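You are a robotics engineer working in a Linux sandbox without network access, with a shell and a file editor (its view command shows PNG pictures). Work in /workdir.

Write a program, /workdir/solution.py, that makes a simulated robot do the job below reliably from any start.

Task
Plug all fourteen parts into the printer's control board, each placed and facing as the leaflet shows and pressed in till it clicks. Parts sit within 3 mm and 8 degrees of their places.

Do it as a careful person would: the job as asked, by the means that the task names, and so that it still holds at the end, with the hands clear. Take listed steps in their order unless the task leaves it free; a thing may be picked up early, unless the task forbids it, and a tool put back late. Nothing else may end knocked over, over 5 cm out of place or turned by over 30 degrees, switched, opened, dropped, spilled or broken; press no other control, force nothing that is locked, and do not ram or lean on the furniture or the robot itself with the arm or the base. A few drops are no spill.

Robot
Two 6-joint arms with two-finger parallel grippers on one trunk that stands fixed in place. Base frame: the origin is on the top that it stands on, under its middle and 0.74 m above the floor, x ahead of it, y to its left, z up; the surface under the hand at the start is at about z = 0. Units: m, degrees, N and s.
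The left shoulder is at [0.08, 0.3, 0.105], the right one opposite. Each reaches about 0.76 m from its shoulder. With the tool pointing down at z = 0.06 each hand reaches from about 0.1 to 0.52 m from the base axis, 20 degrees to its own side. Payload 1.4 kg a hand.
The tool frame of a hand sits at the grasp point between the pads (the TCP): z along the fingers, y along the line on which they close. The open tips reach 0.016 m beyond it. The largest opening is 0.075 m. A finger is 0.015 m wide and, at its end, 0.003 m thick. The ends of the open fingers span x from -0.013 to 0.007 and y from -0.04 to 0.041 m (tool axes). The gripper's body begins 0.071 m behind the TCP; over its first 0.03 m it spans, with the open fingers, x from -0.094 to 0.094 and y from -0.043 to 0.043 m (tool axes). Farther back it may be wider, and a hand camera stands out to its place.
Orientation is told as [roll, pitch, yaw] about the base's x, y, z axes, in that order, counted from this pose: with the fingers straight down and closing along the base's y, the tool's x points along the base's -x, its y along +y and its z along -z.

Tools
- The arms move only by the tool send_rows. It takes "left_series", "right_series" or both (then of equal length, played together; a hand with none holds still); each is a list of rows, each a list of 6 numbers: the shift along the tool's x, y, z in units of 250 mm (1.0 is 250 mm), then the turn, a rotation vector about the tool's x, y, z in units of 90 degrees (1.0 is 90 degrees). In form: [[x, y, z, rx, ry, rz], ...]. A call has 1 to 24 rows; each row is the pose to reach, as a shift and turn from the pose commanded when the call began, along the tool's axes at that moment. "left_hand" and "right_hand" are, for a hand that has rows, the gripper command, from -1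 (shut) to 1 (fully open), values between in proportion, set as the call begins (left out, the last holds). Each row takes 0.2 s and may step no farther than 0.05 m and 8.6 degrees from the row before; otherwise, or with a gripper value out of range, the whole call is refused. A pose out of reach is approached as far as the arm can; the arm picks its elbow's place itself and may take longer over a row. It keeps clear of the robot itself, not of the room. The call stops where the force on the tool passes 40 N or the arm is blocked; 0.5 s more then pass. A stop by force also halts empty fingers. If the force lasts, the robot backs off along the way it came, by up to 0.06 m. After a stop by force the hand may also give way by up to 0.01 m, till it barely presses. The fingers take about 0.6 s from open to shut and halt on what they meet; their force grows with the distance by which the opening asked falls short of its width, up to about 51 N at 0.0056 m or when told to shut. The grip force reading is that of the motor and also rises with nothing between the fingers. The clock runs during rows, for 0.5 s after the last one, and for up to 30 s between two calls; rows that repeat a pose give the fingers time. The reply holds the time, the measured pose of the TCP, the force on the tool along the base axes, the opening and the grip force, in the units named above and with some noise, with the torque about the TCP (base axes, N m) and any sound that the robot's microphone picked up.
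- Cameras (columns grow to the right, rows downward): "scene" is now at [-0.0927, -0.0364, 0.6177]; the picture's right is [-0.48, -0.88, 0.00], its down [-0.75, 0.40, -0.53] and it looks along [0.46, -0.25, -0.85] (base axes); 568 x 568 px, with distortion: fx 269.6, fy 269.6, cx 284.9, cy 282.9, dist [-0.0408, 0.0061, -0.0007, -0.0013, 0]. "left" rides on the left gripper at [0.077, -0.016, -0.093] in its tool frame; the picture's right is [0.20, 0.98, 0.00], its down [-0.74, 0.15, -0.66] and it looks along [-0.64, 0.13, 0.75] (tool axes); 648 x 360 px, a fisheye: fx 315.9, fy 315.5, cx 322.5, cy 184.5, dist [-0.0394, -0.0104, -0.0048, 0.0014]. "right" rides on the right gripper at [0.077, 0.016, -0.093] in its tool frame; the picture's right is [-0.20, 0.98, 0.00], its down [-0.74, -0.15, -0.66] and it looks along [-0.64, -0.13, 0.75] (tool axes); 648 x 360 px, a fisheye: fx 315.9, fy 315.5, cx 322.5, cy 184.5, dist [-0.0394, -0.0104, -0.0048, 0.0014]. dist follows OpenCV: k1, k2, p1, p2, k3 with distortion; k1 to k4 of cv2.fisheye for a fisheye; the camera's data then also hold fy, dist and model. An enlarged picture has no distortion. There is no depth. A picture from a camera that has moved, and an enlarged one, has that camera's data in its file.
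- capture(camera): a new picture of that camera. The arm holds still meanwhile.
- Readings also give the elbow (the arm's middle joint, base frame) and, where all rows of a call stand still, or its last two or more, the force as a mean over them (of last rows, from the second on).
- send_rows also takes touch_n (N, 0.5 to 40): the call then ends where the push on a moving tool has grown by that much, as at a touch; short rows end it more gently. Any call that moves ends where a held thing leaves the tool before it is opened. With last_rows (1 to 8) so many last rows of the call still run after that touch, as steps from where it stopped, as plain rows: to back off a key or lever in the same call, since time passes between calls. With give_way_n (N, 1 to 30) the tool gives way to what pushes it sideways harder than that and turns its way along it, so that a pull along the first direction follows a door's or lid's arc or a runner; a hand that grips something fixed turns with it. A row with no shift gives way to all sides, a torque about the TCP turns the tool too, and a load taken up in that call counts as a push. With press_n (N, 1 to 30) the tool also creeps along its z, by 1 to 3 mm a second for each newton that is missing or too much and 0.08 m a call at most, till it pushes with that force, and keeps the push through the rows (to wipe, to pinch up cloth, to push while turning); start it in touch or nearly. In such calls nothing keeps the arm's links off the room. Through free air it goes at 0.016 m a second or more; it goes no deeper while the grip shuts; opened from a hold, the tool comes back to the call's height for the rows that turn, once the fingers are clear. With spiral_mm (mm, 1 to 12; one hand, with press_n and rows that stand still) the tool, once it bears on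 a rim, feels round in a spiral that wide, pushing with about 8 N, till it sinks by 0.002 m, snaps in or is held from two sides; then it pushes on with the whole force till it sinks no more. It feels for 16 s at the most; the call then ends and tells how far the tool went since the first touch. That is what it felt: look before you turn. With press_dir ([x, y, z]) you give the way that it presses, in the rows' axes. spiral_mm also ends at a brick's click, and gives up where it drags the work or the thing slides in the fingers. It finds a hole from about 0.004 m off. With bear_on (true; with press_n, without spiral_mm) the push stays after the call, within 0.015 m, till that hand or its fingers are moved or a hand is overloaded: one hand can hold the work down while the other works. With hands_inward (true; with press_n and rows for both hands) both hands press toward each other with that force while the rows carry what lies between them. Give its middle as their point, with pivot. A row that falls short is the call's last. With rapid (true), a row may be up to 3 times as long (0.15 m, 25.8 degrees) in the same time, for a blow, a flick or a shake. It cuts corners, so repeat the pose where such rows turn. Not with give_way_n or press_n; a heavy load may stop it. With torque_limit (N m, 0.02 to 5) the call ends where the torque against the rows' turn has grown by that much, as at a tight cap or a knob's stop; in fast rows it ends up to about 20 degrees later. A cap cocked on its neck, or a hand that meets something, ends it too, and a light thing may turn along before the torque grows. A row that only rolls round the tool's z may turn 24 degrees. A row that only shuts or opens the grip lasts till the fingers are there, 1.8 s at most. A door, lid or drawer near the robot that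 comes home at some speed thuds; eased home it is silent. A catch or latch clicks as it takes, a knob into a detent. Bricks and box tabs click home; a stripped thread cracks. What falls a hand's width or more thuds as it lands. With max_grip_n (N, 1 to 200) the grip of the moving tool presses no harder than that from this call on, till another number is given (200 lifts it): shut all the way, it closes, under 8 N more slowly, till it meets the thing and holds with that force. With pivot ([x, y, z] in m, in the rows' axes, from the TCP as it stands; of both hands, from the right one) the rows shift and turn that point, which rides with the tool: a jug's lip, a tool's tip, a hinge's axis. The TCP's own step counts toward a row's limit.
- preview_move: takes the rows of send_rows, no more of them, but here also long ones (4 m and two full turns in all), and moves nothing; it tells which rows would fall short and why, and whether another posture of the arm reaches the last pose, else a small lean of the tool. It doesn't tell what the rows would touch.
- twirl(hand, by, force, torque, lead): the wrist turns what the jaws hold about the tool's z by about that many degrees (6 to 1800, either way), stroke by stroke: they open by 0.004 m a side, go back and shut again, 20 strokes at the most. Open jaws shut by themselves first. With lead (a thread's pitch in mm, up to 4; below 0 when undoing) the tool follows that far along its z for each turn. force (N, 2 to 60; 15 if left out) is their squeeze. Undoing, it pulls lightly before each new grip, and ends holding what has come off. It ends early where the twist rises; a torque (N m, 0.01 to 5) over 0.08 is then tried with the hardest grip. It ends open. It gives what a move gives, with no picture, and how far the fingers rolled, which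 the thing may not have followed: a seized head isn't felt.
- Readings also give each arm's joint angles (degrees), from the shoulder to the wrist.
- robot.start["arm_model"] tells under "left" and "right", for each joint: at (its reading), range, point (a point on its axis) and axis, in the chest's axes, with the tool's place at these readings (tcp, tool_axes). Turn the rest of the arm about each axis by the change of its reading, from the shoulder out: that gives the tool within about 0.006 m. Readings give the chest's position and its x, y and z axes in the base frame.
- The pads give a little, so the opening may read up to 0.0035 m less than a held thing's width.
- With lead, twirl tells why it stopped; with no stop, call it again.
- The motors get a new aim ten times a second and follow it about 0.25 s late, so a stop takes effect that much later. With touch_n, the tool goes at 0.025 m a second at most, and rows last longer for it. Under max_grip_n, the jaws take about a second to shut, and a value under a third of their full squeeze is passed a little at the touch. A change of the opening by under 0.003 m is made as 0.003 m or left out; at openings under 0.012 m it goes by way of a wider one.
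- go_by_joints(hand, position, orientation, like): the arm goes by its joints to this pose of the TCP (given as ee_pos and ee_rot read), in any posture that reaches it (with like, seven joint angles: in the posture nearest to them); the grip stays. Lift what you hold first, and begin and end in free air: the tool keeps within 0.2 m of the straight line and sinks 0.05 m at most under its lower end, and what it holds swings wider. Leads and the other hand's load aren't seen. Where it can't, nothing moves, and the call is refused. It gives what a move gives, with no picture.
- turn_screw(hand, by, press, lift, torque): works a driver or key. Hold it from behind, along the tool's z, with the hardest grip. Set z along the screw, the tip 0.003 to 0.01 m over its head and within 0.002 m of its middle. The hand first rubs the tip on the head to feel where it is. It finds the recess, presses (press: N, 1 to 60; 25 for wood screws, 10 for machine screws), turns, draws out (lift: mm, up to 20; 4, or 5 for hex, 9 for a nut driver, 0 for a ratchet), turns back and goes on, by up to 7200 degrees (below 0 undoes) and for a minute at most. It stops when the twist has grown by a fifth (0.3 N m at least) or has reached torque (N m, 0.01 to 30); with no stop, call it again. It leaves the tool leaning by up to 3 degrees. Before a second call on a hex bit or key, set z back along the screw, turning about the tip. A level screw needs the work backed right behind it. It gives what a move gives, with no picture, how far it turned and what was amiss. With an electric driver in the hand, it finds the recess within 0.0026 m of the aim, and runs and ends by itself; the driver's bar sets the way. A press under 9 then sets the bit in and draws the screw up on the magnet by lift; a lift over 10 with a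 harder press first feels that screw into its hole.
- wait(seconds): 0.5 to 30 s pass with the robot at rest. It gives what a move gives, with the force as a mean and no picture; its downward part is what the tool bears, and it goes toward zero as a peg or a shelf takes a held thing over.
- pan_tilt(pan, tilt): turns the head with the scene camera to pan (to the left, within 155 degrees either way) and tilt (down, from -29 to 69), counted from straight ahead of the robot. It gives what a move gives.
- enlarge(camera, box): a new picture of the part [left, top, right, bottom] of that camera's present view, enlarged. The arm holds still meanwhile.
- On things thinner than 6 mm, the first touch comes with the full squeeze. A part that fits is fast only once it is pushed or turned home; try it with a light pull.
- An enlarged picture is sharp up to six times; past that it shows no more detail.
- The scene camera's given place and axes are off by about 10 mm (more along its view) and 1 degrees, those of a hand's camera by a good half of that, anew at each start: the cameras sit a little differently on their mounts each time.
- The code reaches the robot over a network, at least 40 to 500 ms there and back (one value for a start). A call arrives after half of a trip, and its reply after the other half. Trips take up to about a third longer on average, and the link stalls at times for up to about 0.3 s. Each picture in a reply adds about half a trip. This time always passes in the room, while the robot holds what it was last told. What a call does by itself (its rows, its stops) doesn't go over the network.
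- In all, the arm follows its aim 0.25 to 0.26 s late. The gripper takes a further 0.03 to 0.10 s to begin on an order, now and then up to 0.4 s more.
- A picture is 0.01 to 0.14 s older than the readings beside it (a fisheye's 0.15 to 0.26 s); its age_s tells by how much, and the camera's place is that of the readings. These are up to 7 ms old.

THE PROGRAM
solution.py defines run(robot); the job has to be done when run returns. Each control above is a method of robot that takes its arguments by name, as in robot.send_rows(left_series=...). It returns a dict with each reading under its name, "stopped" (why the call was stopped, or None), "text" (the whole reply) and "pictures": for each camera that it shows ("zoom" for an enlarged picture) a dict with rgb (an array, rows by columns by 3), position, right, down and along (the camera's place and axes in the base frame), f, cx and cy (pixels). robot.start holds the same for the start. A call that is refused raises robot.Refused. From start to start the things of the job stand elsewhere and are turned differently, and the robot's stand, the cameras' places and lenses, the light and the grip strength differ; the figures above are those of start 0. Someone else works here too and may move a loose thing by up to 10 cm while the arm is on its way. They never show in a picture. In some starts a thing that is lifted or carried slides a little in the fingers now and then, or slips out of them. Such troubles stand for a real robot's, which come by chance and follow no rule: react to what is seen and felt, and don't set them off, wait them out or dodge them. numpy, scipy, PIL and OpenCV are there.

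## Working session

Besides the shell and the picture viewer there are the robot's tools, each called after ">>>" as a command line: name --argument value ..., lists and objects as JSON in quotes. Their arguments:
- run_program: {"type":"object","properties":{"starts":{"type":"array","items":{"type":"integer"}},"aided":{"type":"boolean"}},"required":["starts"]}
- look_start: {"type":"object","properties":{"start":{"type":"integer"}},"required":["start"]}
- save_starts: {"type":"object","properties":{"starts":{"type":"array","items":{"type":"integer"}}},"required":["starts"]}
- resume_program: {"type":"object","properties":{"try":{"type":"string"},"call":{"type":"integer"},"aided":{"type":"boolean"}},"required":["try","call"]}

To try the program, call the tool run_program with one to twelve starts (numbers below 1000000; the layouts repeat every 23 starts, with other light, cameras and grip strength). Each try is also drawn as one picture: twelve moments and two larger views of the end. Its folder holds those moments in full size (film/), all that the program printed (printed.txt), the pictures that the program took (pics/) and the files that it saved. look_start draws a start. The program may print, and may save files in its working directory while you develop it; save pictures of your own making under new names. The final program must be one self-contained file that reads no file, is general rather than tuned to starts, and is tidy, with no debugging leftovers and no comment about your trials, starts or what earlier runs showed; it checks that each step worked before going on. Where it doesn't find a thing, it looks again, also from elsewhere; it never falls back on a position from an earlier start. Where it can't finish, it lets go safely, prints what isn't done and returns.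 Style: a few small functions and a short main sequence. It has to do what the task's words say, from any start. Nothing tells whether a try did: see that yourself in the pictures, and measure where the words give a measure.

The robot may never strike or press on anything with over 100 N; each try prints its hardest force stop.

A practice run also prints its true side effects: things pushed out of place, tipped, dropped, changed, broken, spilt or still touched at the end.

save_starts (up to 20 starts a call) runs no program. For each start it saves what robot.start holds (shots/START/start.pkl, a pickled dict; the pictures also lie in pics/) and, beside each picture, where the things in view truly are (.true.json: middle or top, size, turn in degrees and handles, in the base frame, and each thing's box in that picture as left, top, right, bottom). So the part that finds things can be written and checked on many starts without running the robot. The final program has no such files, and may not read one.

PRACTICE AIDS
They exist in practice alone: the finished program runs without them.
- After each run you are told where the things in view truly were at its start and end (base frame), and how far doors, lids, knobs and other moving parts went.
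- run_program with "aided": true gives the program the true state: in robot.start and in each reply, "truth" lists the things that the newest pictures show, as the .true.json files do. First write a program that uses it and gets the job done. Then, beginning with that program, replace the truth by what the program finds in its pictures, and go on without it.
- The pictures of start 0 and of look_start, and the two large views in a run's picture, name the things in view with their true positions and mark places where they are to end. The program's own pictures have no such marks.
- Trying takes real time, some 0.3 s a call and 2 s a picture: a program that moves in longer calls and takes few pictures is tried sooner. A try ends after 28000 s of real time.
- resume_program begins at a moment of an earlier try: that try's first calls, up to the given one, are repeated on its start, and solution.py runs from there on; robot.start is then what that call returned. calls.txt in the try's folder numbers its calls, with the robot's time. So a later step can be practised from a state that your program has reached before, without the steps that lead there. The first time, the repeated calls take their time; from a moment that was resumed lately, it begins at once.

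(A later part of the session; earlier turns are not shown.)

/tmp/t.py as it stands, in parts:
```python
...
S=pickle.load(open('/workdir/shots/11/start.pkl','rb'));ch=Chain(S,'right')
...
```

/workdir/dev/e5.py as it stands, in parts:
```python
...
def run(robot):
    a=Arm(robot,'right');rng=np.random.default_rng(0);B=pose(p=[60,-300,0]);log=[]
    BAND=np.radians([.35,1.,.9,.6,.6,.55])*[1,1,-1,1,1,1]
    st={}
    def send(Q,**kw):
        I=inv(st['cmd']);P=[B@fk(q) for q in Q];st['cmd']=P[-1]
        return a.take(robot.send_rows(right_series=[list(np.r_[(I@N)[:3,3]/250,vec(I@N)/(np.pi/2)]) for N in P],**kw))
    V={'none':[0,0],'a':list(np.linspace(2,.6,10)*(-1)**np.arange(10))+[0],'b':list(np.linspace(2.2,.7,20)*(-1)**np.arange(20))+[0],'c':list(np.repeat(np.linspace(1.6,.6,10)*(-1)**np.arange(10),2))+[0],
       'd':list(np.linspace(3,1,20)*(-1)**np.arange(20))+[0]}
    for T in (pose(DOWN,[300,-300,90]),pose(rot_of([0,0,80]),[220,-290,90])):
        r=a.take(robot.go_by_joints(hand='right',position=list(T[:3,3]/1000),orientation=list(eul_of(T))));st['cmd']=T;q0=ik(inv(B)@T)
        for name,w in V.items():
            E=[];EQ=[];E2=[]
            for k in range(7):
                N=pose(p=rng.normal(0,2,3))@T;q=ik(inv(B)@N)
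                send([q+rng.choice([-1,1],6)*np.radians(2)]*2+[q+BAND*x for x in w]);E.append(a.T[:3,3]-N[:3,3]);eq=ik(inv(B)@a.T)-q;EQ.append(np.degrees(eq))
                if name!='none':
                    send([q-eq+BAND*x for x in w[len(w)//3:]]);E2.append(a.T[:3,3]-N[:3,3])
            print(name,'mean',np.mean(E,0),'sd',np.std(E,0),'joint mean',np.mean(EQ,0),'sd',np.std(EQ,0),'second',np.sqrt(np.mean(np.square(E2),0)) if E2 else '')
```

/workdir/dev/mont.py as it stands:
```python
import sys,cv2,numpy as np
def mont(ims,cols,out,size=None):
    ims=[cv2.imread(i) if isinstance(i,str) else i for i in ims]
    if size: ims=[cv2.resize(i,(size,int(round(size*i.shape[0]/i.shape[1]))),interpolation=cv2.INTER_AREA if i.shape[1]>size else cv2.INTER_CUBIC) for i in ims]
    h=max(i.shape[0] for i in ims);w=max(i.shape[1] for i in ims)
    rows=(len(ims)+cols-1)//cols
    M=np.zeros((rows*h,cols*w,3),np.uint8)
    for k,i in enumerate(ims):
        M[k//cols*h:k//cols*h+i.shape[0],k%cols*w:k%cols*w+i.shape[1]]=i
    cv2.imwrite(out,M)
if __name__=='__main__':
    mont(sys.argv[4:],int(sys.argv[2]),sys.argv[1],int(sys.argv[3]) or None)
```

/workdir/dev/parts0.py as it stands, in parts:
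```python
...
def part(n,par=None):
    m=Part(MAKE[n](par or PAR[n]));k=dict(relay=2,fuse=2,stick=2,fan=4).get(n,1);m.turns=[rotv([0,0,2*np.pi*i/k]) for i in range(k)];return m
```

```bash
mkdir -p /workdir/src; cd /workdir/src; cat > a_geometry.py <<'E'
"""Plug the fourteen parts into the printer's control board.

Lengths are in mm. The world frame lies on the table under the middle of the board's case,
with x away from the robot. A part's frame lies under its middle, with its front toward -y.
"""
from functools import cache
from itertools import product

import cv2
import numpy as np
from scipy.optimize import least_squares
from scipy.spatial import ConvexHull


# ---------------------------------------------------------------- geometry

SIGNS = np.array(list(product((-1, 1), repeat=3)))
CORNERS = list(product((-1, 1), repeat=2))
UP = np.array([0, 0, 1.0])
DOWN = np.diag([-1.0, 1.0, -1.0])
norm = np.linalg.norm


def unit(v):
    return v / (norm(v, axis=-1, keepdims=True) + 1e-12)


def pose(R=np.eye(3), p=(0, 0, 0)):
    T = np.eye(4)
    T[:3, :3], T[:3, 3] = R, p
    return T


def shift(p):
    return pose(p=p)


def inv(T):
    return pose(T[:3, :3].T, -T[:3, :3].T @ T[:3, 3])


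def place(T, points):
    return points @ T[:3, :3].T + T[:3, 3]


def turn(vector):
    return cv2.Rodrigues(np.array(vector, float))[0]


def spin(axis, degrees):
    return turn(np.eye(3)[axis] * np.radians(degrees))


def turn_of(T):
    return cv2.Rodrigues(np.array(T[:3, :3]))[0].ravel()


def angle(A, B):
    return np.degrees(np.arccos(np.clip(((A[:3, :3] * B[:3, :3]).sum() - 1) / 2, -1, 1)))


def nudge(x, about=np.zeros(3)):
    """The pose that turns by x[3:] about a point and shifts by x[:3]."""
    R = turn(x[3:])
    return pose(R, about - R @ about + x[:3])


def offset(T, about=np.zeros(3)):
    """The inverse of nudge."""
    return np.r_[place(T, about) - about, turn_of(T)]


def facing(z):
    x = unit(np.cross([0, 1, 0] if abs(unit(z)[1]) < 0.95 else [1, 0, 0], z))
    return np.stack([x, np.cross(unit(z), x), unit(z)], 1)


def grid(*axes):
    return np.stack(np.meshgrid(*axes, indexing="ij"), -1).reshape(-1, len(axes)).astype(float)


# ---------------------------------------------------------------- colours

# The streak that each colour makes in (log red/green, log blue/green), and its width.
HUES = dict(
    mat=((-0.26, 0.21), (-0.33, 0.28), 0.035), grey=((0, 0.01), (-0.01, -0.05), 0.05),
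    pcb=((-0.22, -0.11), (-0.55, -0.3), 0.045), green=((-0.45, -0.35), (-0.95, -0.72), 0.05),
    blue=((-0.3, 0.48), (-0.7, 0.95), 0.12), purple=((0.2, 0.5), (0.6, 1.1), 0.13),
    yellow=((0.08, -0.38), (0.3, -1.9), 0.08), orange=((0.45, -0.15), (0.8, -1.15), 0.1),
    red=((0.75, 0.02), (1.5, 0.2), 0.11), pink=((0.6, 0.24), (1.05, 0.42), 0.07),
    teal=((-0.5, 0.05), (-1.6, 0.03), 0.07))
COLOURS = list(HUES) + ["black", "white", "steel", "gold", "air"]
CODE = {name: k for k, name in enumerate(COLOURS)}


def chroma(rgb):
    logs = np.log(rgb + 6)
    return np.stack([logs[..., 0] - logs[..., 1], logs[..., 2] - logs[..., 1]], -1)


@cache
def colour_table():
    cells = grid(np.arange(-2, 2, 0.025), np.arange(-2, 2, 0.025), np.arange(1, 17) ** 2)
    ab, top = cells[:, :2] + 0.0125, cells[:, 2]
    odds = []
    for first, last, width in HUES.values():
        along = np.subtract(last, first)
        near = first + np.clip((ab - first) @ along / (along @ along), 0, 1)[:, None] * along
        var = width ** 2 + (2 / (top + 6)) ** 2
        odds.append((1 + ((ab - near) ** 2).sum(1) / var / 5) ** -3.5 / var ** 0.5 / (var ** 0.5 + norm(along) / 4))
    p = dict(zip(HUES, odds / np.sum(odds, 0)))
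    grey, dark = p["grey"], np.clip((40 - top) / 20, 0, 1)
    p.update(black=np.maximum(dark, grey * np.clip((160 - top) / 60, 0, 1)), grey=np.maximum(grey, dark),
             white=grey * np.clip((top - 25) / 40, 0, 1), steel=np.maximum(grey, 0.25),
             gold=np.maximum(p["yellow"], 0.4 * np.maximum(grey, dark)),
             air=np.maximum(dark, p["mat"] + p["pcb"] + grey))
    return np.stack([p[name] for name in COLOURS], -1).astype(np.float32).reshape(160, 160, 16, -1)


def likeness(rgb):
    """How well, from 0 to 1, each pixel goes with each of COLOURS."""
    ab = np.clip(chroma(rgb) * 40 + 80, 0, 159).astype(int)
    level = np.clip(np.sqrt(rgb.max(-1)) - 0.5, 0, 15).astype(int)
    return colour_table()[ab[..., 0], ab[..., 1], level]


def white_balance(rgb):
    """The gains that make the room, which is mostly grey, neutral."""
    pixels = cv2.GaussianBlur(rgb.astype(np.float32), (0, 0), 1.5).reshape(-1, 3)
    ab = chroma(pixels[(pixels.max(1) > 50) & (pixels.max(1) < 245)])
    grey = np.array([0.03, -0.06])
    for reach in (0.2, 0.2, 0.12, 0.08, 0.05):
        grey = np.median(ab[norm(ab - grey, axis=1) < reach], 0)
    return np.exp([-grey[0], 0, -grey[1]]).astype(np.float32)


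# ---------------------------------------------------------------- shapes

class Shape:
    """Coloured convex solids, with points along their edges."""

    def __init__(self, solids, step=1.0):
        planes, points, along = [], [], []
        for _, v in solids:
            faces = ConvexHull(v).equations
            faces = faces[np.unique(faces.round(5) + 0.0, axis=0, return_index=True)[1]]
            planes.append(faces)
            on = (abs(v @ faces[:, :3].T + faces[:, 3]) < 1e-4).astype(int)
            for i, j in zip(*np.nonzero(np.triu(on @ on.T >= 2, 1))):
                length = norm(v[j] - v[i])
                n = round(length / (step if length < 100 else 2 * step))
                points += [v[i] + (v[j] - v[i]) * (k + 0.5) / n for k in range(n)]
                along += [(v[j] - v[i]) / length] * n
        most = np.arange(max(map(len, planes)))
        self.planes = np.array([p[most % len(p)] for p in planes], np.float32)
        self.points, self.along = np.array(points), np.array(along)
        self.colour = np.array([CODE[c] for c, _ in solids] + [CODE["air"]])
        self.bounds = np.array([(v.min(0), v.max(0)) for _, v in solids])
        self.size = self.bounds[:, 1].max(0) - self.bounds[:, 0].min(0)
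        self.centre = self.bounds[:, 0].min(0) + self.size / 2
        self.radius = norm(self.size) / 2

    def cast(self, eye, rays):
        """The colour, distance and normal of what each ray meets first."""
        middle = self.bounds.mean(1) - eye
        ball = (np.diff(self.bounds, axis=1)[:, 0] ** 2).sum(1) / 4
        r, k = np.nonzero((middle ** 2).sum(1) - (rays @ middle.T) ** 2 < ball)
        slope = np.einsum("ijk,ik->ij", self.planes[k, :, :3], rays[r].astype(np.float32)) + 1e-12
        t = -(self.planes[..., :3] @ eye.astype(np.float32) + self.planes[..., 3])[k] / slope
        entry = np.where(slope < 0, t, -np.inf)
        near = entry.max(1)
        hit = np.nonzero((near > 0) & (near <= np.where(slope > 0, t, np.inf).min(1)))[0]
        hit = hit[np.argsort(-near[hit])]
        solid, far, normal = np.full(len(rays), -1), np.full(len(rays), np.inf), np.zeros((len(rays), 3))
        solid[r[hit]], far[r[hit]] = k[hit], near[hit]
        normal[r[hit]] = self.planes[k[hit], entry[hit].argmax(1), :3]
        return self.colour[solid], far, normal


def block(colour, x, y, z0, z1, sx, sy, bevel=0):
    half = np.array([sx, sy, z1 - z0]) / 2
    insets = bevel * (1 - np.eye(3)) if bevel else [0]
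    return colour, np.vstack([SIGNS * (half - inset) for inset in insets]) + (x, y, (z0 + z1) / 2)


def rounded(colour, x, y, z0, z1, sx, sy, r):
    return colour, np.array([(x + a * (sx / 2 - r + r * np.cos(t)), y + b * (sy / 2 - r + r * np.sin(t)), z)
                             for a, b in CORNERS for t in np.radians([0, 30, 60, 90]) for z in (z0, z1)])


def disc(colour, x, y, z0, z1, r, n=12):
    return colour, np.array([(x + r * np.cos(t), y + r * np.sin(t), z)
                             for t in np.arange(n) * 2 * np.pi / n for z in (z0, z1)])


def wall(colour, x, y, z0, z1, axis, inner, length):
    """A socket's wall with its lead-in; inner is the signed place of its inner face."""
    profile = [(0, z0), (2.4, z0), (2.4, z1), (1.2, z1), (0, z1 - 2)]
    v = np.array([(inner + np.sign(inner) * a, b, z) for a, z in profile for b in (-length / 2, length / 2)])
    return colour, v[:, [axis, 1 - axis, 2]] + (x, y, 0)


def socket(colour, x, y, z0, z1, sx, sy, front=None):
    a, b = sx / 2 + 0.5, sy / 2 + 0.5
    return [wall(front or colour, x, y, z0, z1, 0, -a, 2 * b + 4.8), wall(colour, x, y, z0, z1, 0, a, 2 * b + 4.8),
            wall(colour, x, y, z0, z1, 1, -b, 2 * a), wall(colour, x, y, z0, z1, 1, b, 2 * a),
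            block("grey", x, y, z0, z0 + 0.3, 2 * a, 2 * b)]


class Kind(Shape):
    """A kind of part: its shape, its own colour, its symmetry and how deep it plugs in."""

    def __init__(self, name, mark, folds, depth, solids):
        super().__init__(solids)
        self.name, self.mark, self.depth = name, CODE[mark], depth
        self.turns = [pose(spin(2, 360 * k / folds)) for k in range(folds)]
        self.colours = np.unique(self.colour[:-1])


def fuse(colour):
    return Kind(colour + " fuse", colour, 2, 7, [
        block(colour, 0, 0, 6.4, 17, 18.6, 4.9, 0.6), block(colour, 0, 0, 16.4, 18.9, 19.2, 5.5, 0.6),
        *[block("steel", x, 0, 0, 6.4, 5.3, 0.7) for x in (-4.7, 4.7)]])


DRIVER = Kind("stepper driver", "blue", 1, 6, [
    block("purple", 0, 0, 8.5, 10.1, 14.8, 20.3), block("yellow", 0, -8.65, 8.5, 12.5, 14.8, 3.1, 0.3),
    block("blue", 0, 1.1, 10.1, 13.1, 13.8, 13.7),
    *[block("blue", 3.1 * k, 1.1, 12.8, 24, 1.1, 13.7) for k in range(-2, 3)],
    *[block("black", x, 0, 6, 8.5, 2.2, 20.3) for x in (-6.35, 6.35)],
    *[block("gold", x, 2.54 * (k - 3.5), 0, 6, 0.7, 0.7) for x in (-6.35, 6.35) for k in range(8)]])
RELAY = Kind("heater relay", "orange", 2, 7, [
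    block("orange", 0, 0, 6, 30, 15.5, 22.8, 1), block("black", 0, 0, 4.8, 7, 16, 23, 0.3),
    *[block("gold", 4.9 * a, 7 * b, 0, 4.8, 0.6, 4.9) for a, b in CORNERS]])
FUSES = [fuse(colour) for colour in ("red", "blue", "yellow")]
FAN = Kind("board fan", "black", 4, 5.5, [
    rounded("black", 0, 0, 0, 10, 40, 40, 3), disc("white", 0, 0, 5, 10.2, 6.5, 16)])
TERMINAL = Kind("terminal block", "green", 1, 7, [
    block("green", 0, 0, 0, 18, 22, 14, 1),
    *[disc("steel", 5.08 * (k - 1.5), -1.5, 17, 18.8, 1.9, 8) for k in range(4)],
    *[block("black", 5.08 * (k - 1.5), -7, 7, 11, 3.2, 0.3) for k in range(4)]])
CARD = Kind("wireless card", "teal", 1, 7, [
    block("black", 0, 0, 0, 8, 24, 5.8, 0.4), block("teal", 0, 1, 8, 34, 22, 1.6),
    block("steel", 0, -0.9, 10, 24, 16, 2.2, 0.5)])
STICK = Kind("firmware stick", "pink", 2, 10, [
    rounded("pink", 0, 0, 12, 42, 18, 9, 3), block("steel", 0, 0, 0, 12, 12, 4.5)])

MAT, PCB = 8, 23.5
# The leaflet's steps in their order: the part, and its place on the board.
STEPS = [(kind, pose(spin(2, -90), (x, y, PCB + z))) for kind, x, y, z in [
    *[(DRIVER, 42, 76 - 30 * k, 0) for k in range(5)], (RELAY, 42, -81, 0),
    *[(kind, -3, 78 - 36 * k, 0) for k, kind in enumerate(FUSES)], (FAN, -3, -56, 9.4),
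    (TERMINAL, -47, 72, 0), (TERMINAL, -47, 26, 0), (CARD, -47, -22, 0), (STICK, -47, -72, 0)]]


def bench_solids():
    """The mat with the case, the empty board, the foam strip and the holders."""
    solids = [rounded("mat", 40, 0, 6.5, MAT, 279.6, 659.6, 11), block("pcb", 0, 0, PCB - 1.6, PCB, 136, 200),
              block("grey", 0, 0, MAT, 11, 147, 211), block("grey", 75.3, 211, MAT, 13, 40, 200),
              block("grey", -3, -56, PCB, PCB + 1.7, 19.3, 19.3)]
    for s in (-1, 1):
        solids += [block("grey", 74.5 * s, 0, MAT, PCB + 3, 3.2, 204),
                   block("grey", 0, 106.5 * s, MAT, PCB + 3, 140, 3.2)]
    plugs = {DRIVER: ("black", 20.3, 15), RELAY: ("black", 23, 16), TERMINAL: ("green", 14, 22),
             CARD: ("black", 5.8, 24), STICK: ("steel", 4.5, 12),
             **{kind: (COLOURS[kind.mark], 5.4, 19) for kind in FUSES}}
    for kind, seat in STEPS:
        if kind is not FAN:
            colour, sx, sy = plugs[kind]
            solids += socket(colour, *seat[:2, 3], PCB, PCB + kind.depth, sx, sy, "yellow" if kind is DRIVER else None)
    solids += [disc("steel", 63, 61 - 30 * k, PCB, PCB + 5.4, 3.1) for k in range(5)]
    for a, b in CORNERS:
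        solids += [block("white", -3 + 17.9 * a, -56 + 17.9 * b, PCB, PCB + 9.4, 9.8, 9.8),
                   wall("white", -3, -56 + 17.4 * b, PCB + 9.4, PCB + 14.9, 0, 20.5 * a, 10.9),
                   wall("white", -3 + 17.4 * a, -56, PCB + 9.4, PCB + 14.9, 1, 20.5 * b, 10.9)]
    for x, y, top, sx, sy in [*[(15, 170 + 45 * k, 17, 5.6, 19.4) for k in range(3)],
                              (10, -170, 16.5, 6.2, 24.2), (-45, -170, 19.3, 4.7, 12.2)]:
        solids += socket("white", x, y, 9.6, top, sx, sy) + [block("white", x, y, MAT, 9.6, sx + 15.8, sy + 15.8)]
    return solids + [block("white", 10 + x, -255, MAT, 15, 5, 30) for x in (-12, 12)]


BENCH = Shape(bench_solids(), 3)
# A finger's sections: z, near x, far x, the set-back of its inner face, its thickness.
FINGER = np.array([(15.7, 5.3, -5.6, 0, 2.8), (4.1, 5.3, -15.9, 0, 5), (-11.5, 5.8, -29, 0.8, 7.7),
                   (-35.3, 6.4, -50.1, 2.3, 17.5), (-55.6, 9.3, -71.7, 3.8, 24)])


@cache
def fingers(opening):
    rings = [[[(x, side * (opening / 2 + y), z) for x in (near, far) for y in (inner, outer)]
              for z, near, far, inner, outer in FINGER] for side in (-1, 1)]
    return Shape([("black", np.vstack(ring[k:k + 2])) for ring in rings for k in range(4)], 1.5)
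E
cat > b_vision.py <<'E'


# ---------------------------------------------------------------- pictures

class Picture:
    """A picture, its camera's pose in the world, and the known shapes that it may show."""

    def __init__(self, data, gains, camera=None, things=()):
        self.rgb = cv2.GaussianBlur(data["rgb"].astype(np.float32), (0, 0), 0.7) * gains
        self.size = np.array(self.rgb.shape[1::-1])
        self.f = np.array([data["f"], data.get("fy", data["f"])])
        self.middle = np.array([data["cx"], data["cy"]])
        self.dist, self.fisheye = data.get("dist"), data.get("model") == "fisheye"
        u, _, vt = np.linalg.svd(np.array([data["right"], data["down"], data["along"]]).T)
        self.told = pose(u @ vt, np.array(data["position"]) * 1000)
        self.camera, self.things = self.told if camera is None else camera, list(things)

    def project(self, points, camera=None):
        X = place(inv(self.camera if camera is None else camera), points)
        xy, k = X[..., :2], self.dist
        if self.fisheye:
            t = np.arctan2(norm(xy, axis=-1, keepdims=True), X[..., 2:])
            xy = unit(xy) * t * np.polyval([*k[3::-1], 1], np.minimum(t * t, 1.7))
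        else:
            xy = xy / np.maximum(X[..., 2:], 1e-3)
            if k is not None:
                r2 = np.minimum((xy * xy).sum(-1, keepdims=True), 4)
                xy = xy * (1 + r2 * (k[0] + r2 * k[1]) + 2 * (xy @ [k[3], k[2]])[..., None]) + r2 * [k[3], k[2]]
        return xy * self.f + self.middle

    def holds(self, uv):
        """Which pixels lie in the picture, and in a fisheye's bright circle."""
        inside = ((uv > 2) & (uv < self.size - 3)).all(-1)
        return inside & (norm((uv - self.middle) / self.f, axis=-1) < 0.95) if self.fisheye else inside

    def read(self, uv):
        flat = uv.reshape(-1, uv.shape[-2], 2).astype(np.float32)
        rgb = cv2.remap(self.rgb, flat, None, cv2.INTER_LINEAR, borderMode=cv2.BORDER_REPLICATE)
        return rgb.reshape(uv.shape[:-1] + (3,))

    def behind(self, points):
        """The known colour along the ray through each point, and the distance of what can hide a part."""
        eye = self.camera[:3, 3]
        rays, colour = unit(points - eye), np.full(len(points), CODE["grey"])
        depth, cover = np.full((2, len(points)), np.inf)
        for shape, T in self.things:
            c, far, _ = shape.cast(place(inv(T), eye), rays @ T[:3, :3])
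            colour, depth = np.where(far < depth, c, colour), np.minimum(far, depth)
            cover = np.where(np.isin(c, (CODE["mat"], CODE["pcb"])), cover, np.minimum(far, cover))
        return colour, cover

    def box(self, points):
        uv = self.project(points)
        return [round(v) for v in (*np.clip(uv.min(0), 0, self.size - 40), *np.clip(uv.max(0), 40, self.size))]


def outline(picture, shape, T):
    """The shape's edge points that show, with the way across each edge and the colours to both sides."""
    eye = place(inv(T), picture.camera[:3, 3])
    k = np.nonzero(picture.holds(picture.project(place(T, shape.points))))[0]
    ray = shape.points[k] - eye
    across, far = unit(np.cross(shape.along[k], ray)), norm(ray, axis=1)
    (ca, da, na), (cb, db, nb) = (shape.cast(eye, unit(ray + s * across)) for s in (0.15, -0.15))
    ok = (abs(np.minimum(da, db) - far) < 0.9) & ((ca != cb) | ((na * nb).sum(1) < 0.8))
    k, across, far, ca, cb = k[ok], across[ok], far[ok], ca[ok], cb[ok]
    for s in (-0.4, 0.4):
        ok = picture.behind(place(T, shape.points[k] + s * across))[1] > far - 0.5
        k, across, far, ca, cb = k[ok], across[ok], far[ok], ca[ok], cb[ok]
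    return k, across, ca, cb


def edge_terms(picture, shape, T, edges, reach):
    """Look up to reach mm across each edge for it: the normal equations of the pose, and the share found."""
    k, across, ca, cb = edges
    pins = (ca == CODE["gold"]) | (cb == CODE["gold"])
    pixel = norm(place(T, shape.centre) - picture.camera[:3, 3]) / picture.f[0]
    use = (ca != cb) & ~pins if reach > 0.7 or pixel > 0.4 else np.ones(len(k), bool)
    if use.sum() < 5:
        return np.zeros((6, 6)), np.zeros(6), 0
    P, across, along, ca, cb = shape.points[k[use]], across[use], shape.along[k[use]], ca[use], cb[use]
    uv = picture.project(place(T, P))
    G = np.stack([picture.project(place(T, P + e)) - uv for e in np.eye(3) / 100], -1) * 100
    t = unit((G @ along[..., None])[..., 0])
    n = t[:, ::-1] * [1, -1]
    scale = ((G @ across[..., None])[..., 0] * n).sum(1)
    n, scale = n * np.sign(scale)[:, None], abs(scale) + 1e-6
    span = np.maximum(reach * scale, 1.8)[:, None]
    step = np.maximum(span / 10, 0.7)
    at = np.arange(-13, 14) * step
    line = sum(picture.read((uv + t * step * s)[:, None] + n[:, None] * at[..., None]) for s in (-1, 0, 1)) / 3
    jump = norm(line[:, 3:-1] - line[:, 1:-3], axis=2) / (line[:, 3:-1] + line[:, 1:-3] + 40).mean(2)
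    like, rows, at = likeness(line), np.arange(len(P)), at[:, 3:-3]
    a, b = like[rows, :, ca], like[rows, :, cb]
    a, b = np.where((ca == CODE["air"])[:, None], np.maximum(a, 1 - b), a), np.where(
        (cb == CODE["air"])[:, None], np.maximum(b, 1 - a), b)
    fits = (np.maximum(a[:, 5:-1], a[:, 6:]) + 0.03) * (np.maximum(b[:, 1:-5], b[:, :-6]) + 0.03)
    peaks = (jump[:, 1:-1] >= jump[:, 2:]) & (jump[:, 1:-1] > jump[:, :-2]) & (abs(at) <= span + 0.1)
    score = np.sqrt(jump[:, 1:-1]) * peaks * fits * np.exp(-1.4 * (at / span) ** 2)
    j = score.argmax(1)
    g0, g1, g2 = jump[rows, j], jump[rows, j + 1], jump[rows, j + 2]
    found = np.minimum(g1 / 0.15, 1) * np.minimum(fits[rows, j] * 2, 1) * (score[rows, j] > 0)
    miss = (at[rows, j] + step[:, 0] * np.clip((g0 - g2) / np.minimum(g0 - 2 * g1 + g2, -1e-6), -1, 1) / 2) / scale
    found /= 1 + (miss / np.maximum(0.5 / scale, 0.3 * reach)) ** 2
    J = np.einsum("ij,ijk->ik", n, G) / scale[:, None]
    J = np.hstack([J, np.cross(P - shape.centre, J)])
    w = found / np.maximum(0.4 + reach / 2, 1.5 / scale) ** 2
    return J.T @ (J * w[:, None]), J.T @ (w * miss), found.mean()


def fit(pictures, shape, T, reaches, doubt=(4, 30)):
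    """Fit a pose to the edges; doubt is that of T, in mm and degrees. Returns pose, information and match."""
    start, prior = T, np.diag(np.repeat([doubt[0], np.radians(doubt[1])], 3) ** -2.0)
    for reach in reaches:
        edges = [outline(p, shape, T) for p in pictures]
        for _ in range(3):
            A, b, match = map(sum, zip(*[edge_terms(p, shape, T, e, reach) for p, e in zip(pictures, edges)]))
            pull = prior @ offset(inv(T) @ start, shape.centre)
            T = T @ nudge(1.2 * np.linalg.solve(A + 2 * prior, b + pull), shape.centre)
    return T, A, match / len(pictures)


def evidence(picture, kind, centre, n, cell):
    """On a grid that faces the camera: how much more each pixel goes with the part than with what lies behind."""
    axes = facing(centre - picture.camera[:3, 3])
    side = (np.arange(n) - (n - 1) / 2) * cell
    points = centre + grid(side, side)[:, ::-1] @ axes[:, :2].T
    uv = picture.project(points)
    like = likeness(picture.read(uv.reshape(n, n, 2))).reshape(n * n, -1)
    colour, cover = picture.behind(points)
    other = np.maximum(like[np.arange(n * n), colour], 0.3 * like[:, -1])
    odds = np.log(like[:, kind.colours] + 0.03) - np.log(other[:, None] + 0.06)
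    return axes, points, odds * picture.holds(uv)[:, None], cover


def rate(pictures, kind, T):
    """The evidence for the part at this pose and the area that shows of it, in mm2 a picture."""
    total, cell = np.zeros(2), kind.radius / 32
    for picture in pictures:
        _, points, odds, cover = evidence(picture, kind, place(T, kind.centre), 66, cell)
        eye = picture.camera[:3, 3]
        colour, far, _ = kind.cast(place(inv(T), eye), unit(points - eye) @ T[:3, :3])
        shows = (colour[:, None] == kind.colours) & (far < cover + 0.5)[:, None]
        total += (odds * shows).sum(), shows.sum()
    return total * cell ** 2 / len(pictures)


CELLS = 24


@cache
def templates(kind):
    """The part's colours as seen from all round."""
    k = np.arange(300) + 0.5
    z, a = 1 - k / 150, k * np.pi * (3 - 5 ** 0.5)
    views = np.array([facing(d) for d in np.stack([np.cos(a) * np.sqrt(1 - z * z), np.sin(a) * np.sqrt(1 - z * z), z], 1)])
    side = (np.arange(2 * CELLS) - CELLS + 0.5) * kind.radius / CELLS
    rays = unit(grid([200], side, side)[:, ::-1])
    masks = [kind.cast(kind.centre - 200 * view[:, 2], rays @ view.T)[0][:, None] == kind.colours for view in views]
    return views, np.reshape(masks, (300, CELLS, 2, CELLS, 2, -1)).mean((2, 4), np.float32).reshape(300, -1)


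def guesses(picture, kind, centre, within, count):
    """The poses near a point whose templates go best with the picture."""
    views, masks = templates(kind)
    cell = 2 * kind.radius / CELLS
    slack = int(np.ceil(within / cell))
    n = CELLS + 2 * slack
    wide = int(n * 1.42) + 2
    axes, _, odds, cover = evidence(picture, kind, centre, 2 * wide, cell / 2)
    odds *= (cover > norm(centre - picture.camera[:3, 3]) - 5)[:, None]
    odds = odds.reshape(wide, 2, wide, 2, -1).mean((1, 3), np.float32)
    cells = grid(range(n), range(n))[:, ::-1].reshape(n, n, 2) - (n - 1) / 2
    scores = []
    for roll in range(0, 360, 10):
        uv = (cells @ spin(2, roll)[:2, :2].T + (wide - 1) / 2).astype(np.float32)
        windows = np.lib.stride_tricks.sliding_window_view(cv2.remap(odds, uv, None, 1), (CELLS, CELLS), (0, 1))
        scores.append(windows.transpose(0, 1, 3, 4, 2).reshape(-1, masks.shape[1]) @ masks.T)
    scores, poses = np.array(scores), []
    for k in np.argsort(-scores.max(1).ravel())[:1500]:
        roll, view = divmod(k, len(views))
        rolled = axes @ spin(2, 10 * roll)
        R = rolled @ views[view].T
        if all(angle(R, T @ y) > 30 for T in poses for y in kind.turns):
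            down, right = divmod(scores[roll, :, view].argmax(), 2 * slack + 1)
            poses.append(pose(R, centre + rolled[:, :2] @ [right - slack, down - slack] * cell - R @ kind.centre))
            if len(poses) == count:
                break
    return poses


def best_poses(pictures, kind, poses):
    """Fit each pose; the results as (evidence, area, pose), the best first."""
    rough = [fit(pictures, kind, T, (2.5, 1.5))[0] for T in poses]
    rough.sort(key=lambda T: -rate(pictures, kind, T)[0])
    fine = [fit(pictures, kind, T, (1.2, 0.6, 0.4))[0] for T in rough[:4]]
    return sorted([(*rate(pictures, kind, T), T) for T in fine], key=lambda result: -result[0])


def slide_bench(picture, steps):
    """Correct the camera's pose by sliding and turning the mat's and the board's colours over the picture."""
    points = grid(np.arange(-125, 210, 14), np.arange(-355, 360, 14), [MAT])
    points[(abs(points[:, :2]) < (76, 108)).all(1), 2] = PCB
    colour = BENCH.cast(np.array([0, 0, 3000.0]), unit(points - (0, 0, 3000)))[0]
    mat, board = np.where(colour == CODE["mat"], 1, -1), np.where(colour == CODE["pcb"], 2, -1)
    like = cv2.GaussianBlur(likeness(picture.rgb)[..., [CODE["mat"], CODE["pcb"]]], (0, 0), 2)

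    def score(camera):
        uv = picture.project(points, camera)
        ok = picture.holds(uv)
        seen = like[uv[ok, 1].astype(int), uv[ok, 0].astype(int)]
        return seen[:, 0] @ mat[ok] + seen[:, 1] @ board[ok]

    for step in steps:
        moves = grid(*[np.arange(-3, 4)] * 2, np.arange(-2, 3)) * step
        picture.camera = max((pose(spin(2, a / 5), (x, y, 0)) @ picture.camera for x, y, a in moves), key=score)


def register(pictures, reaches, doubt):
    """Correct the pose of the pictures' camera by the bench's edges. Returns information and match."""
    T, information, match = fit(pictures, BENCH, np.eye(4), reaches, doubt)
    for picture in pictures:
        picture.camera = inv(T) @ picture.camera
    return information, match
E
cat > ../dev/lib.py <<'E'
import os,glob,pickle,time,json
os.environ['OMP_NUM_THREADS']='1';os.environ['OPENBLAS_NUM_THREADS']='1'
exec(compile(''.join(open(f).read() for f in sorted(glob.glob('/workdir/src/[a-y]_*.py'))),'/tmp/all.py','exec'))
open('/tmp/all.py','w').write(''.join(open(f).read() for f in sorted(glob.glob('/workdir/src/[a-y]_*.py'))))
from mont import mont
np.set_printoptions(precision=2,suppress=True,linewidth=180)
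def draw(p,things,scale=1,col=(0,255,255),gamma=.75):
    im=cv2.resize((255*np.clip(p.rgb[...,::-1]/255,0,1)**gamma).astype(np.uint8),None,fx=scale,fy=scale,interpolation=cv2.INTER_CUBIC)
    for shape,T in things:
        for u,v in (p.project(place(T,shape.points[outline(p,shape,T)[0]]))+.5)*scale-.5: cv2.circle(im,(int(u*16),int(v*16)),int(16*max(.6,len(im)/450)),col,-1,cv2.LINE_AA,4)
    return im
E
cd ../dev; cat > t2.py <<'E'
from lib import *
L0=pickle.load(open('../runs/008_start0/log.pkl','rb'));S=pickle.load(open('../shots/0/start.pkl','rb'));g=white_balance(S['pictures']['right']['rgb'])
L=[e for e in L0 if not isinstance(e['tag'],tuple)][1::2];C=pickle.load(open('c008b.pkl','rb'))['C']
tg=dict(driver=(234,-209,16),driver2=(426,-382,16),relay=(376,-247,16),fuse=(376,-205,11),term=(137,-86,7),card=(268,-520,27),stick=(213,-520,31),fan=(268,-605,20))
K=dict(driver=DRIVER,driver2=DRIVER,relay=RELAY,fuse=FUSES[0],term=TERMINAL,card=CARD,stick=STICK,fan=FAN);ims=[];B=shift((-258,350,0))
for n,c in tg.items():
    k=K[n];c=place(B,np.array(c,float));t=time.time();templates(k);t1=time.time()
    for e,cam in zip(L,C):
        if e['tag']!=n: continue
        p=Picture(e,g,B@cam,[(BENCH,np.eye(4))]);r=best_poses([p],k,guesses(p,k,c+[3,-3,1],8,8));T=r[0][2]
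        print(n,[round(a[0]) for a in r],round(r[0][0]/r[0][1],2),place(T,k.centre)-c,T[:3,2],T[:3,1]);ims.append(draw(p,[(k,T)]))
    print('time',round(t1-t,1),round((time.time()-t1)/7,2))
mont(ims,10,'/tmp/a.png',190)
E
python t2.py
```

```text
driver [905, 904, 688, 604] 1.93 [ 0.28 -0.11  0.23] [-0.81 -0.59  0.  ] [-0.59  0.81  0.  ]
driver [904, 692, 539, 535] 1.96 [-0.33  0.46 -0.68] [-0.8  -0.6   0.01] [-0.6  0.8  0. ]
driver [962, 957, 677, 586] 1.97 [-0.01  0.5  -0.37] [-0.8  -0.6   0.01] [-0.6  0.8 -0. ]
driver [787, 686, 602, 484] 2.19 [0.87 0.67 0.12] [-0.8  -0.6  -0.02] [-0.6   0.8   0.05]
driver [1127, 1127, 880, 851] 2.37 [ 0.14  0.15 -0.13] [-0.79 -0.61 -0.02] [-0.61  0.79 -0.01]
driver [1023, 1014, 731, 600] 2.08 [ 0.6  -0.42 -0.68] [-0.81 -0.59  0.  ] [-0.59  0.81  0.  ]
driver [1018, 1016, 698, 695] 2.29 [ 1.14  0.14 -0.44] [-0.8  -0.6  -0.01] [-0.6   0.8  -0.01]
time 1.2 0.98
driver2 [1016, 766, 736, 703] 2.21 [ 0.14  1.26 -0.24] [ 0.9  -0.44 -0.  ] [-0.44 -0.9  -0.01]
driver2 [970, 694, 685, 681] 2.04 [-0.17  0.46 -0.3 ] [ 0.89 -0.46 -0.  ] [-0.46 -0.89 -0.  ]
driver2 [834, 833, 624, 583] 1.75 [-0.52 -0.07  0.48] [ 0.89 -0.46  0.  ] [-0.46 -0.89 -0.  ]
driver2 [560, 358, 326, 252] 1.4 [0.12 0.11 0.29] [ 0.9  -0.45  0.01] [-0.45 -0.9  -0.  ]
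driver2 [917, 916, 690, 631] 1.98 [ 0.02 -0.66 -1.12] [ 0.9  -0.44  0.02] [-0.44 -0.9   0.  ]
driver2 [1004, 1001, 739, 622] 2.11 [-0.57 -0.98 -0.59] [ 0.9  -0.44  0.01] [-0.44 -0.9   0.01]
driver2 [933, 843, 771, 734] 2.33 [-0.63 -1.13  0.13] [ 0.89 -0.45 -0.  ] [-0.45 -0.89  0.  ]
time 0.0 0.88
relay [1485, 1457, 1233, 1056] 2.04 [ 0.09 -1.64  1.56] [-0.38  0.92  0.06] [-0.92 -0.38  0.01]
relay [1553, 1351, 1243, 1211] 2.23 [-1.9  -3.36  2.54] [-0.4   0.92  0.02] [ 0.92  0.4  -0.01]
relay [1924, 1907, 1871, 1849] 2.51 [-1.88 -0.92  4.36] [-0.37  0.93  0.02] [0.92 0.37 0.1 ]
relay [1779, 1778, 1702, 1700] 2.62 [-2.96  0.5   1.97] [-0.37  0.93  0.01] [0.93 0.37 0.  ]
relay [2026, 2026, 2026, 1782] 2.62 [-0.87  0.67  2.9 ] [-0.37  0.93  0.  ] [-0.93 -0.37 -0.  ]
relay [1569, 1463, 1439, 1414] 2.2 [ 0.75 -1.34  0.92] [-0.34  0.94  0.08] [-0.94 -0.34  0.  ]
relay [1819, 1819, 1721, 1639] 2.73 [0.1  1.88 2.47] [-0.36  0.93  0.  ] [-0.93 -0.36  0.  ]
time 0.5 0.44
fuse [628, 626, 590, 586] 2.19 [-1.64  0.94 -2.3 ] [ 0.85  0.42 -0.31] [ 0.51 -0.8   0.32]
fuse [407, 379, 371, 346] 1.81 [-0.2  -0.56  0.74] [0.97 0.24 0.  ] [-0. -0.  1.]
fuse [516, 483, 431, 407] 2.18 [0.38 0.38 0.4 ] [0.97 0.24 0.02] [-0.02 -0.01  1.  ]
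fuse [513, 511, 481, 432] 2.27 [ 1.47 -0.34 -0.29] [0.97 0.24 0.03] [-0.03  0.    1.  ]
fuse [739, 737, 735, 735] 2.39 [ 0.69 -0.73 -0.65] [0.97 0.25 0.02] [-0.04  0.22 -0.97]
fuse [523, 523, 514, 426] 2.32 [0.88 0.85 0.36] [0.97 0.24 0.01] [-0.01  0.    1.  ]
fuse [681, 680, 679, 673] 2.3 [ 0.42 -2.44 -2.72] [ 0.97  0.22 -0.09] [ 0.14 -0.83 -0.55]
time 0.5 0.39
term [840, 835, 835, 815] 1.66 [ 3.05 -0.72  3.32] [ 0.57 -0.82 -0.02] [-0.01 -0.03  1.  ]
term [917, 915, 911, 902] 1.99 [ 1.15 -0.24  0.83] [-0.36  0.36 -0.86] [ 0.54 -0.67 -0.51]
term [867, 865, 802, 787] 1.96 [-0.55 -0.27 -0.76] [ 0.17 -0.35 -0.92] [ 0.56 -0.74  0.38]
term [1216, 1196, 1187, 1186] 2.51 [-0.3   1.19 -0.75] [ 0.16 -0.2  -0.97] [ 0.55 -0.79  0.26]
term [1251, 1236, 1200, 1189] 2.63 [-0.48 -0.98  0.58] [ 0.57 -0.82  0.01] [-0.06 -0.03  1.  ]
term [1129, 1109, 1055, 1015] 2.5 [ 0.32  0.91 -0.88] [-0.56  0.83 -0.01] [-0.02  0.    1.  ]
term [1217, 1215, 1147, 1146] 2.43 [-1.7   1.51  1.43] [-0.55  0.83  0.01] [0.02 0.   1.  ]
time 0.4 0.33
card [518, 484, 322, 320] 0.93 [-3.95 -3.29  2.13] [0.06 0.04 1.  ] [ 1.    0.03 -0.06]
card [902, 895, 865, 858] 1.34 [-7.23  0.64  4.46] [-0.03  0.04  1.  ] [ 1.   -0.05  0.03]
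card [655, 600, 593, 428] 1.14 [-1.68  2.12  0.34] [ 0.03 -0.01  1.  ] [ 1.   -0.09 -0.03]
card [434, 381, 272, 268] 1.16 [-2.28  1.31  2.87] [-0.02  0.04  1.  ] [ 1.   -0.02  0.02]
card [238, 211, 186, 152] 1.08 [-1.49 -3.49  4.62] [ 0.09  0.81 -0.58] [ 0.98 -0.17 -0.08]
card [313, 238, 218, 210] 1.53 [ 0.02 -0.4   3.69] [ 0.   -0.01  1.  ] [ 1.  0. -0.]
card [1248, 1198, 1195, 1191] 1.68 [-1.08  0.17 -1.28] [-0.87 -0.16  0.46] [0.38 0.36 0.85]
time 0.4 0.48
stick [1486, 1482, 1481, 1481] 2.69 [-1.65  0.28 -0.48] [-0.31 -0.06  0.95] [0.95 0.07 0.31]
stick [982, 927, 897, 897] 2.8 [-3.4  -0.36 -0.03] [-0.23 -0.03  0.97] [0.97 0.02 0.23]
stick [1393, 1391, 1333, 1299] 2.77 [-0.24 -3.68 -2.35] [-0.25  0.07  0.96] [-0.96  0.07 -0.26]
stick [582, 567, 518, 474] 2.73 [-4.59 -0.39  1.69] [-0.15  0.03  0.99] [-0.99  0.03 -0.15]
stick [899, 893, 878, 841] 2.59 [-5.37 -9.73  7.36] [ 0.11  0.91 -0.41] [ 0.98 -0.04  0.19]
stick [1352, 1349, 1340, 1174] 2.54 [-3.13 -0.74  1.22] [-0.07 -0.05  1.  ] [ 1.   -0.04  0.06]
stick [1561, 1548, 1445, 1405] 2.51 [-5.58 -1.55 -1.05] [-0.07  0.06  1.  ] [-0.99 -0.11 -0.07]
time 0.2 0.29
fan [1156, 803, 789, 476] 0.68 [0.29 0.6  0.86] [0. 0. 1.] [ 1.  0. -0.]
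fan [980, 898, 569, 558] 0.97 [-1.13 -1.32  0.08] [-0.   -0.01  1.  ] [-1. -0. -0.]
fan [920, 908, 873, 847] 0.78 [ 0.58 -1.35 -0.14] [ 0.01 -0.11  0.99] [ 0.14 -0.98 -0.11]
fan [814, 745, 654, 515] 0.67 [0.45 0.1  0.43] [-0.  0.  1.] [-1. -0. -0.]
fan [991, 928, 794, 777] 0.75 [ 0.68 -4.31  0.81] [-0.06  0.24 -0.97] [-0.99  0.08  0.08]
fan [1019, 839, 765, 716] 0.67 [-0.86 -1.56 -1.28] [-0.09  0.18  0.98] [1.   0.02 0.09]
fan [876, 838, 684, 622] 0.84 [-0.29 -0.42  0.27] [0. 0. 1.] [-1.  0.  0.]
time 0.3 0.33
```

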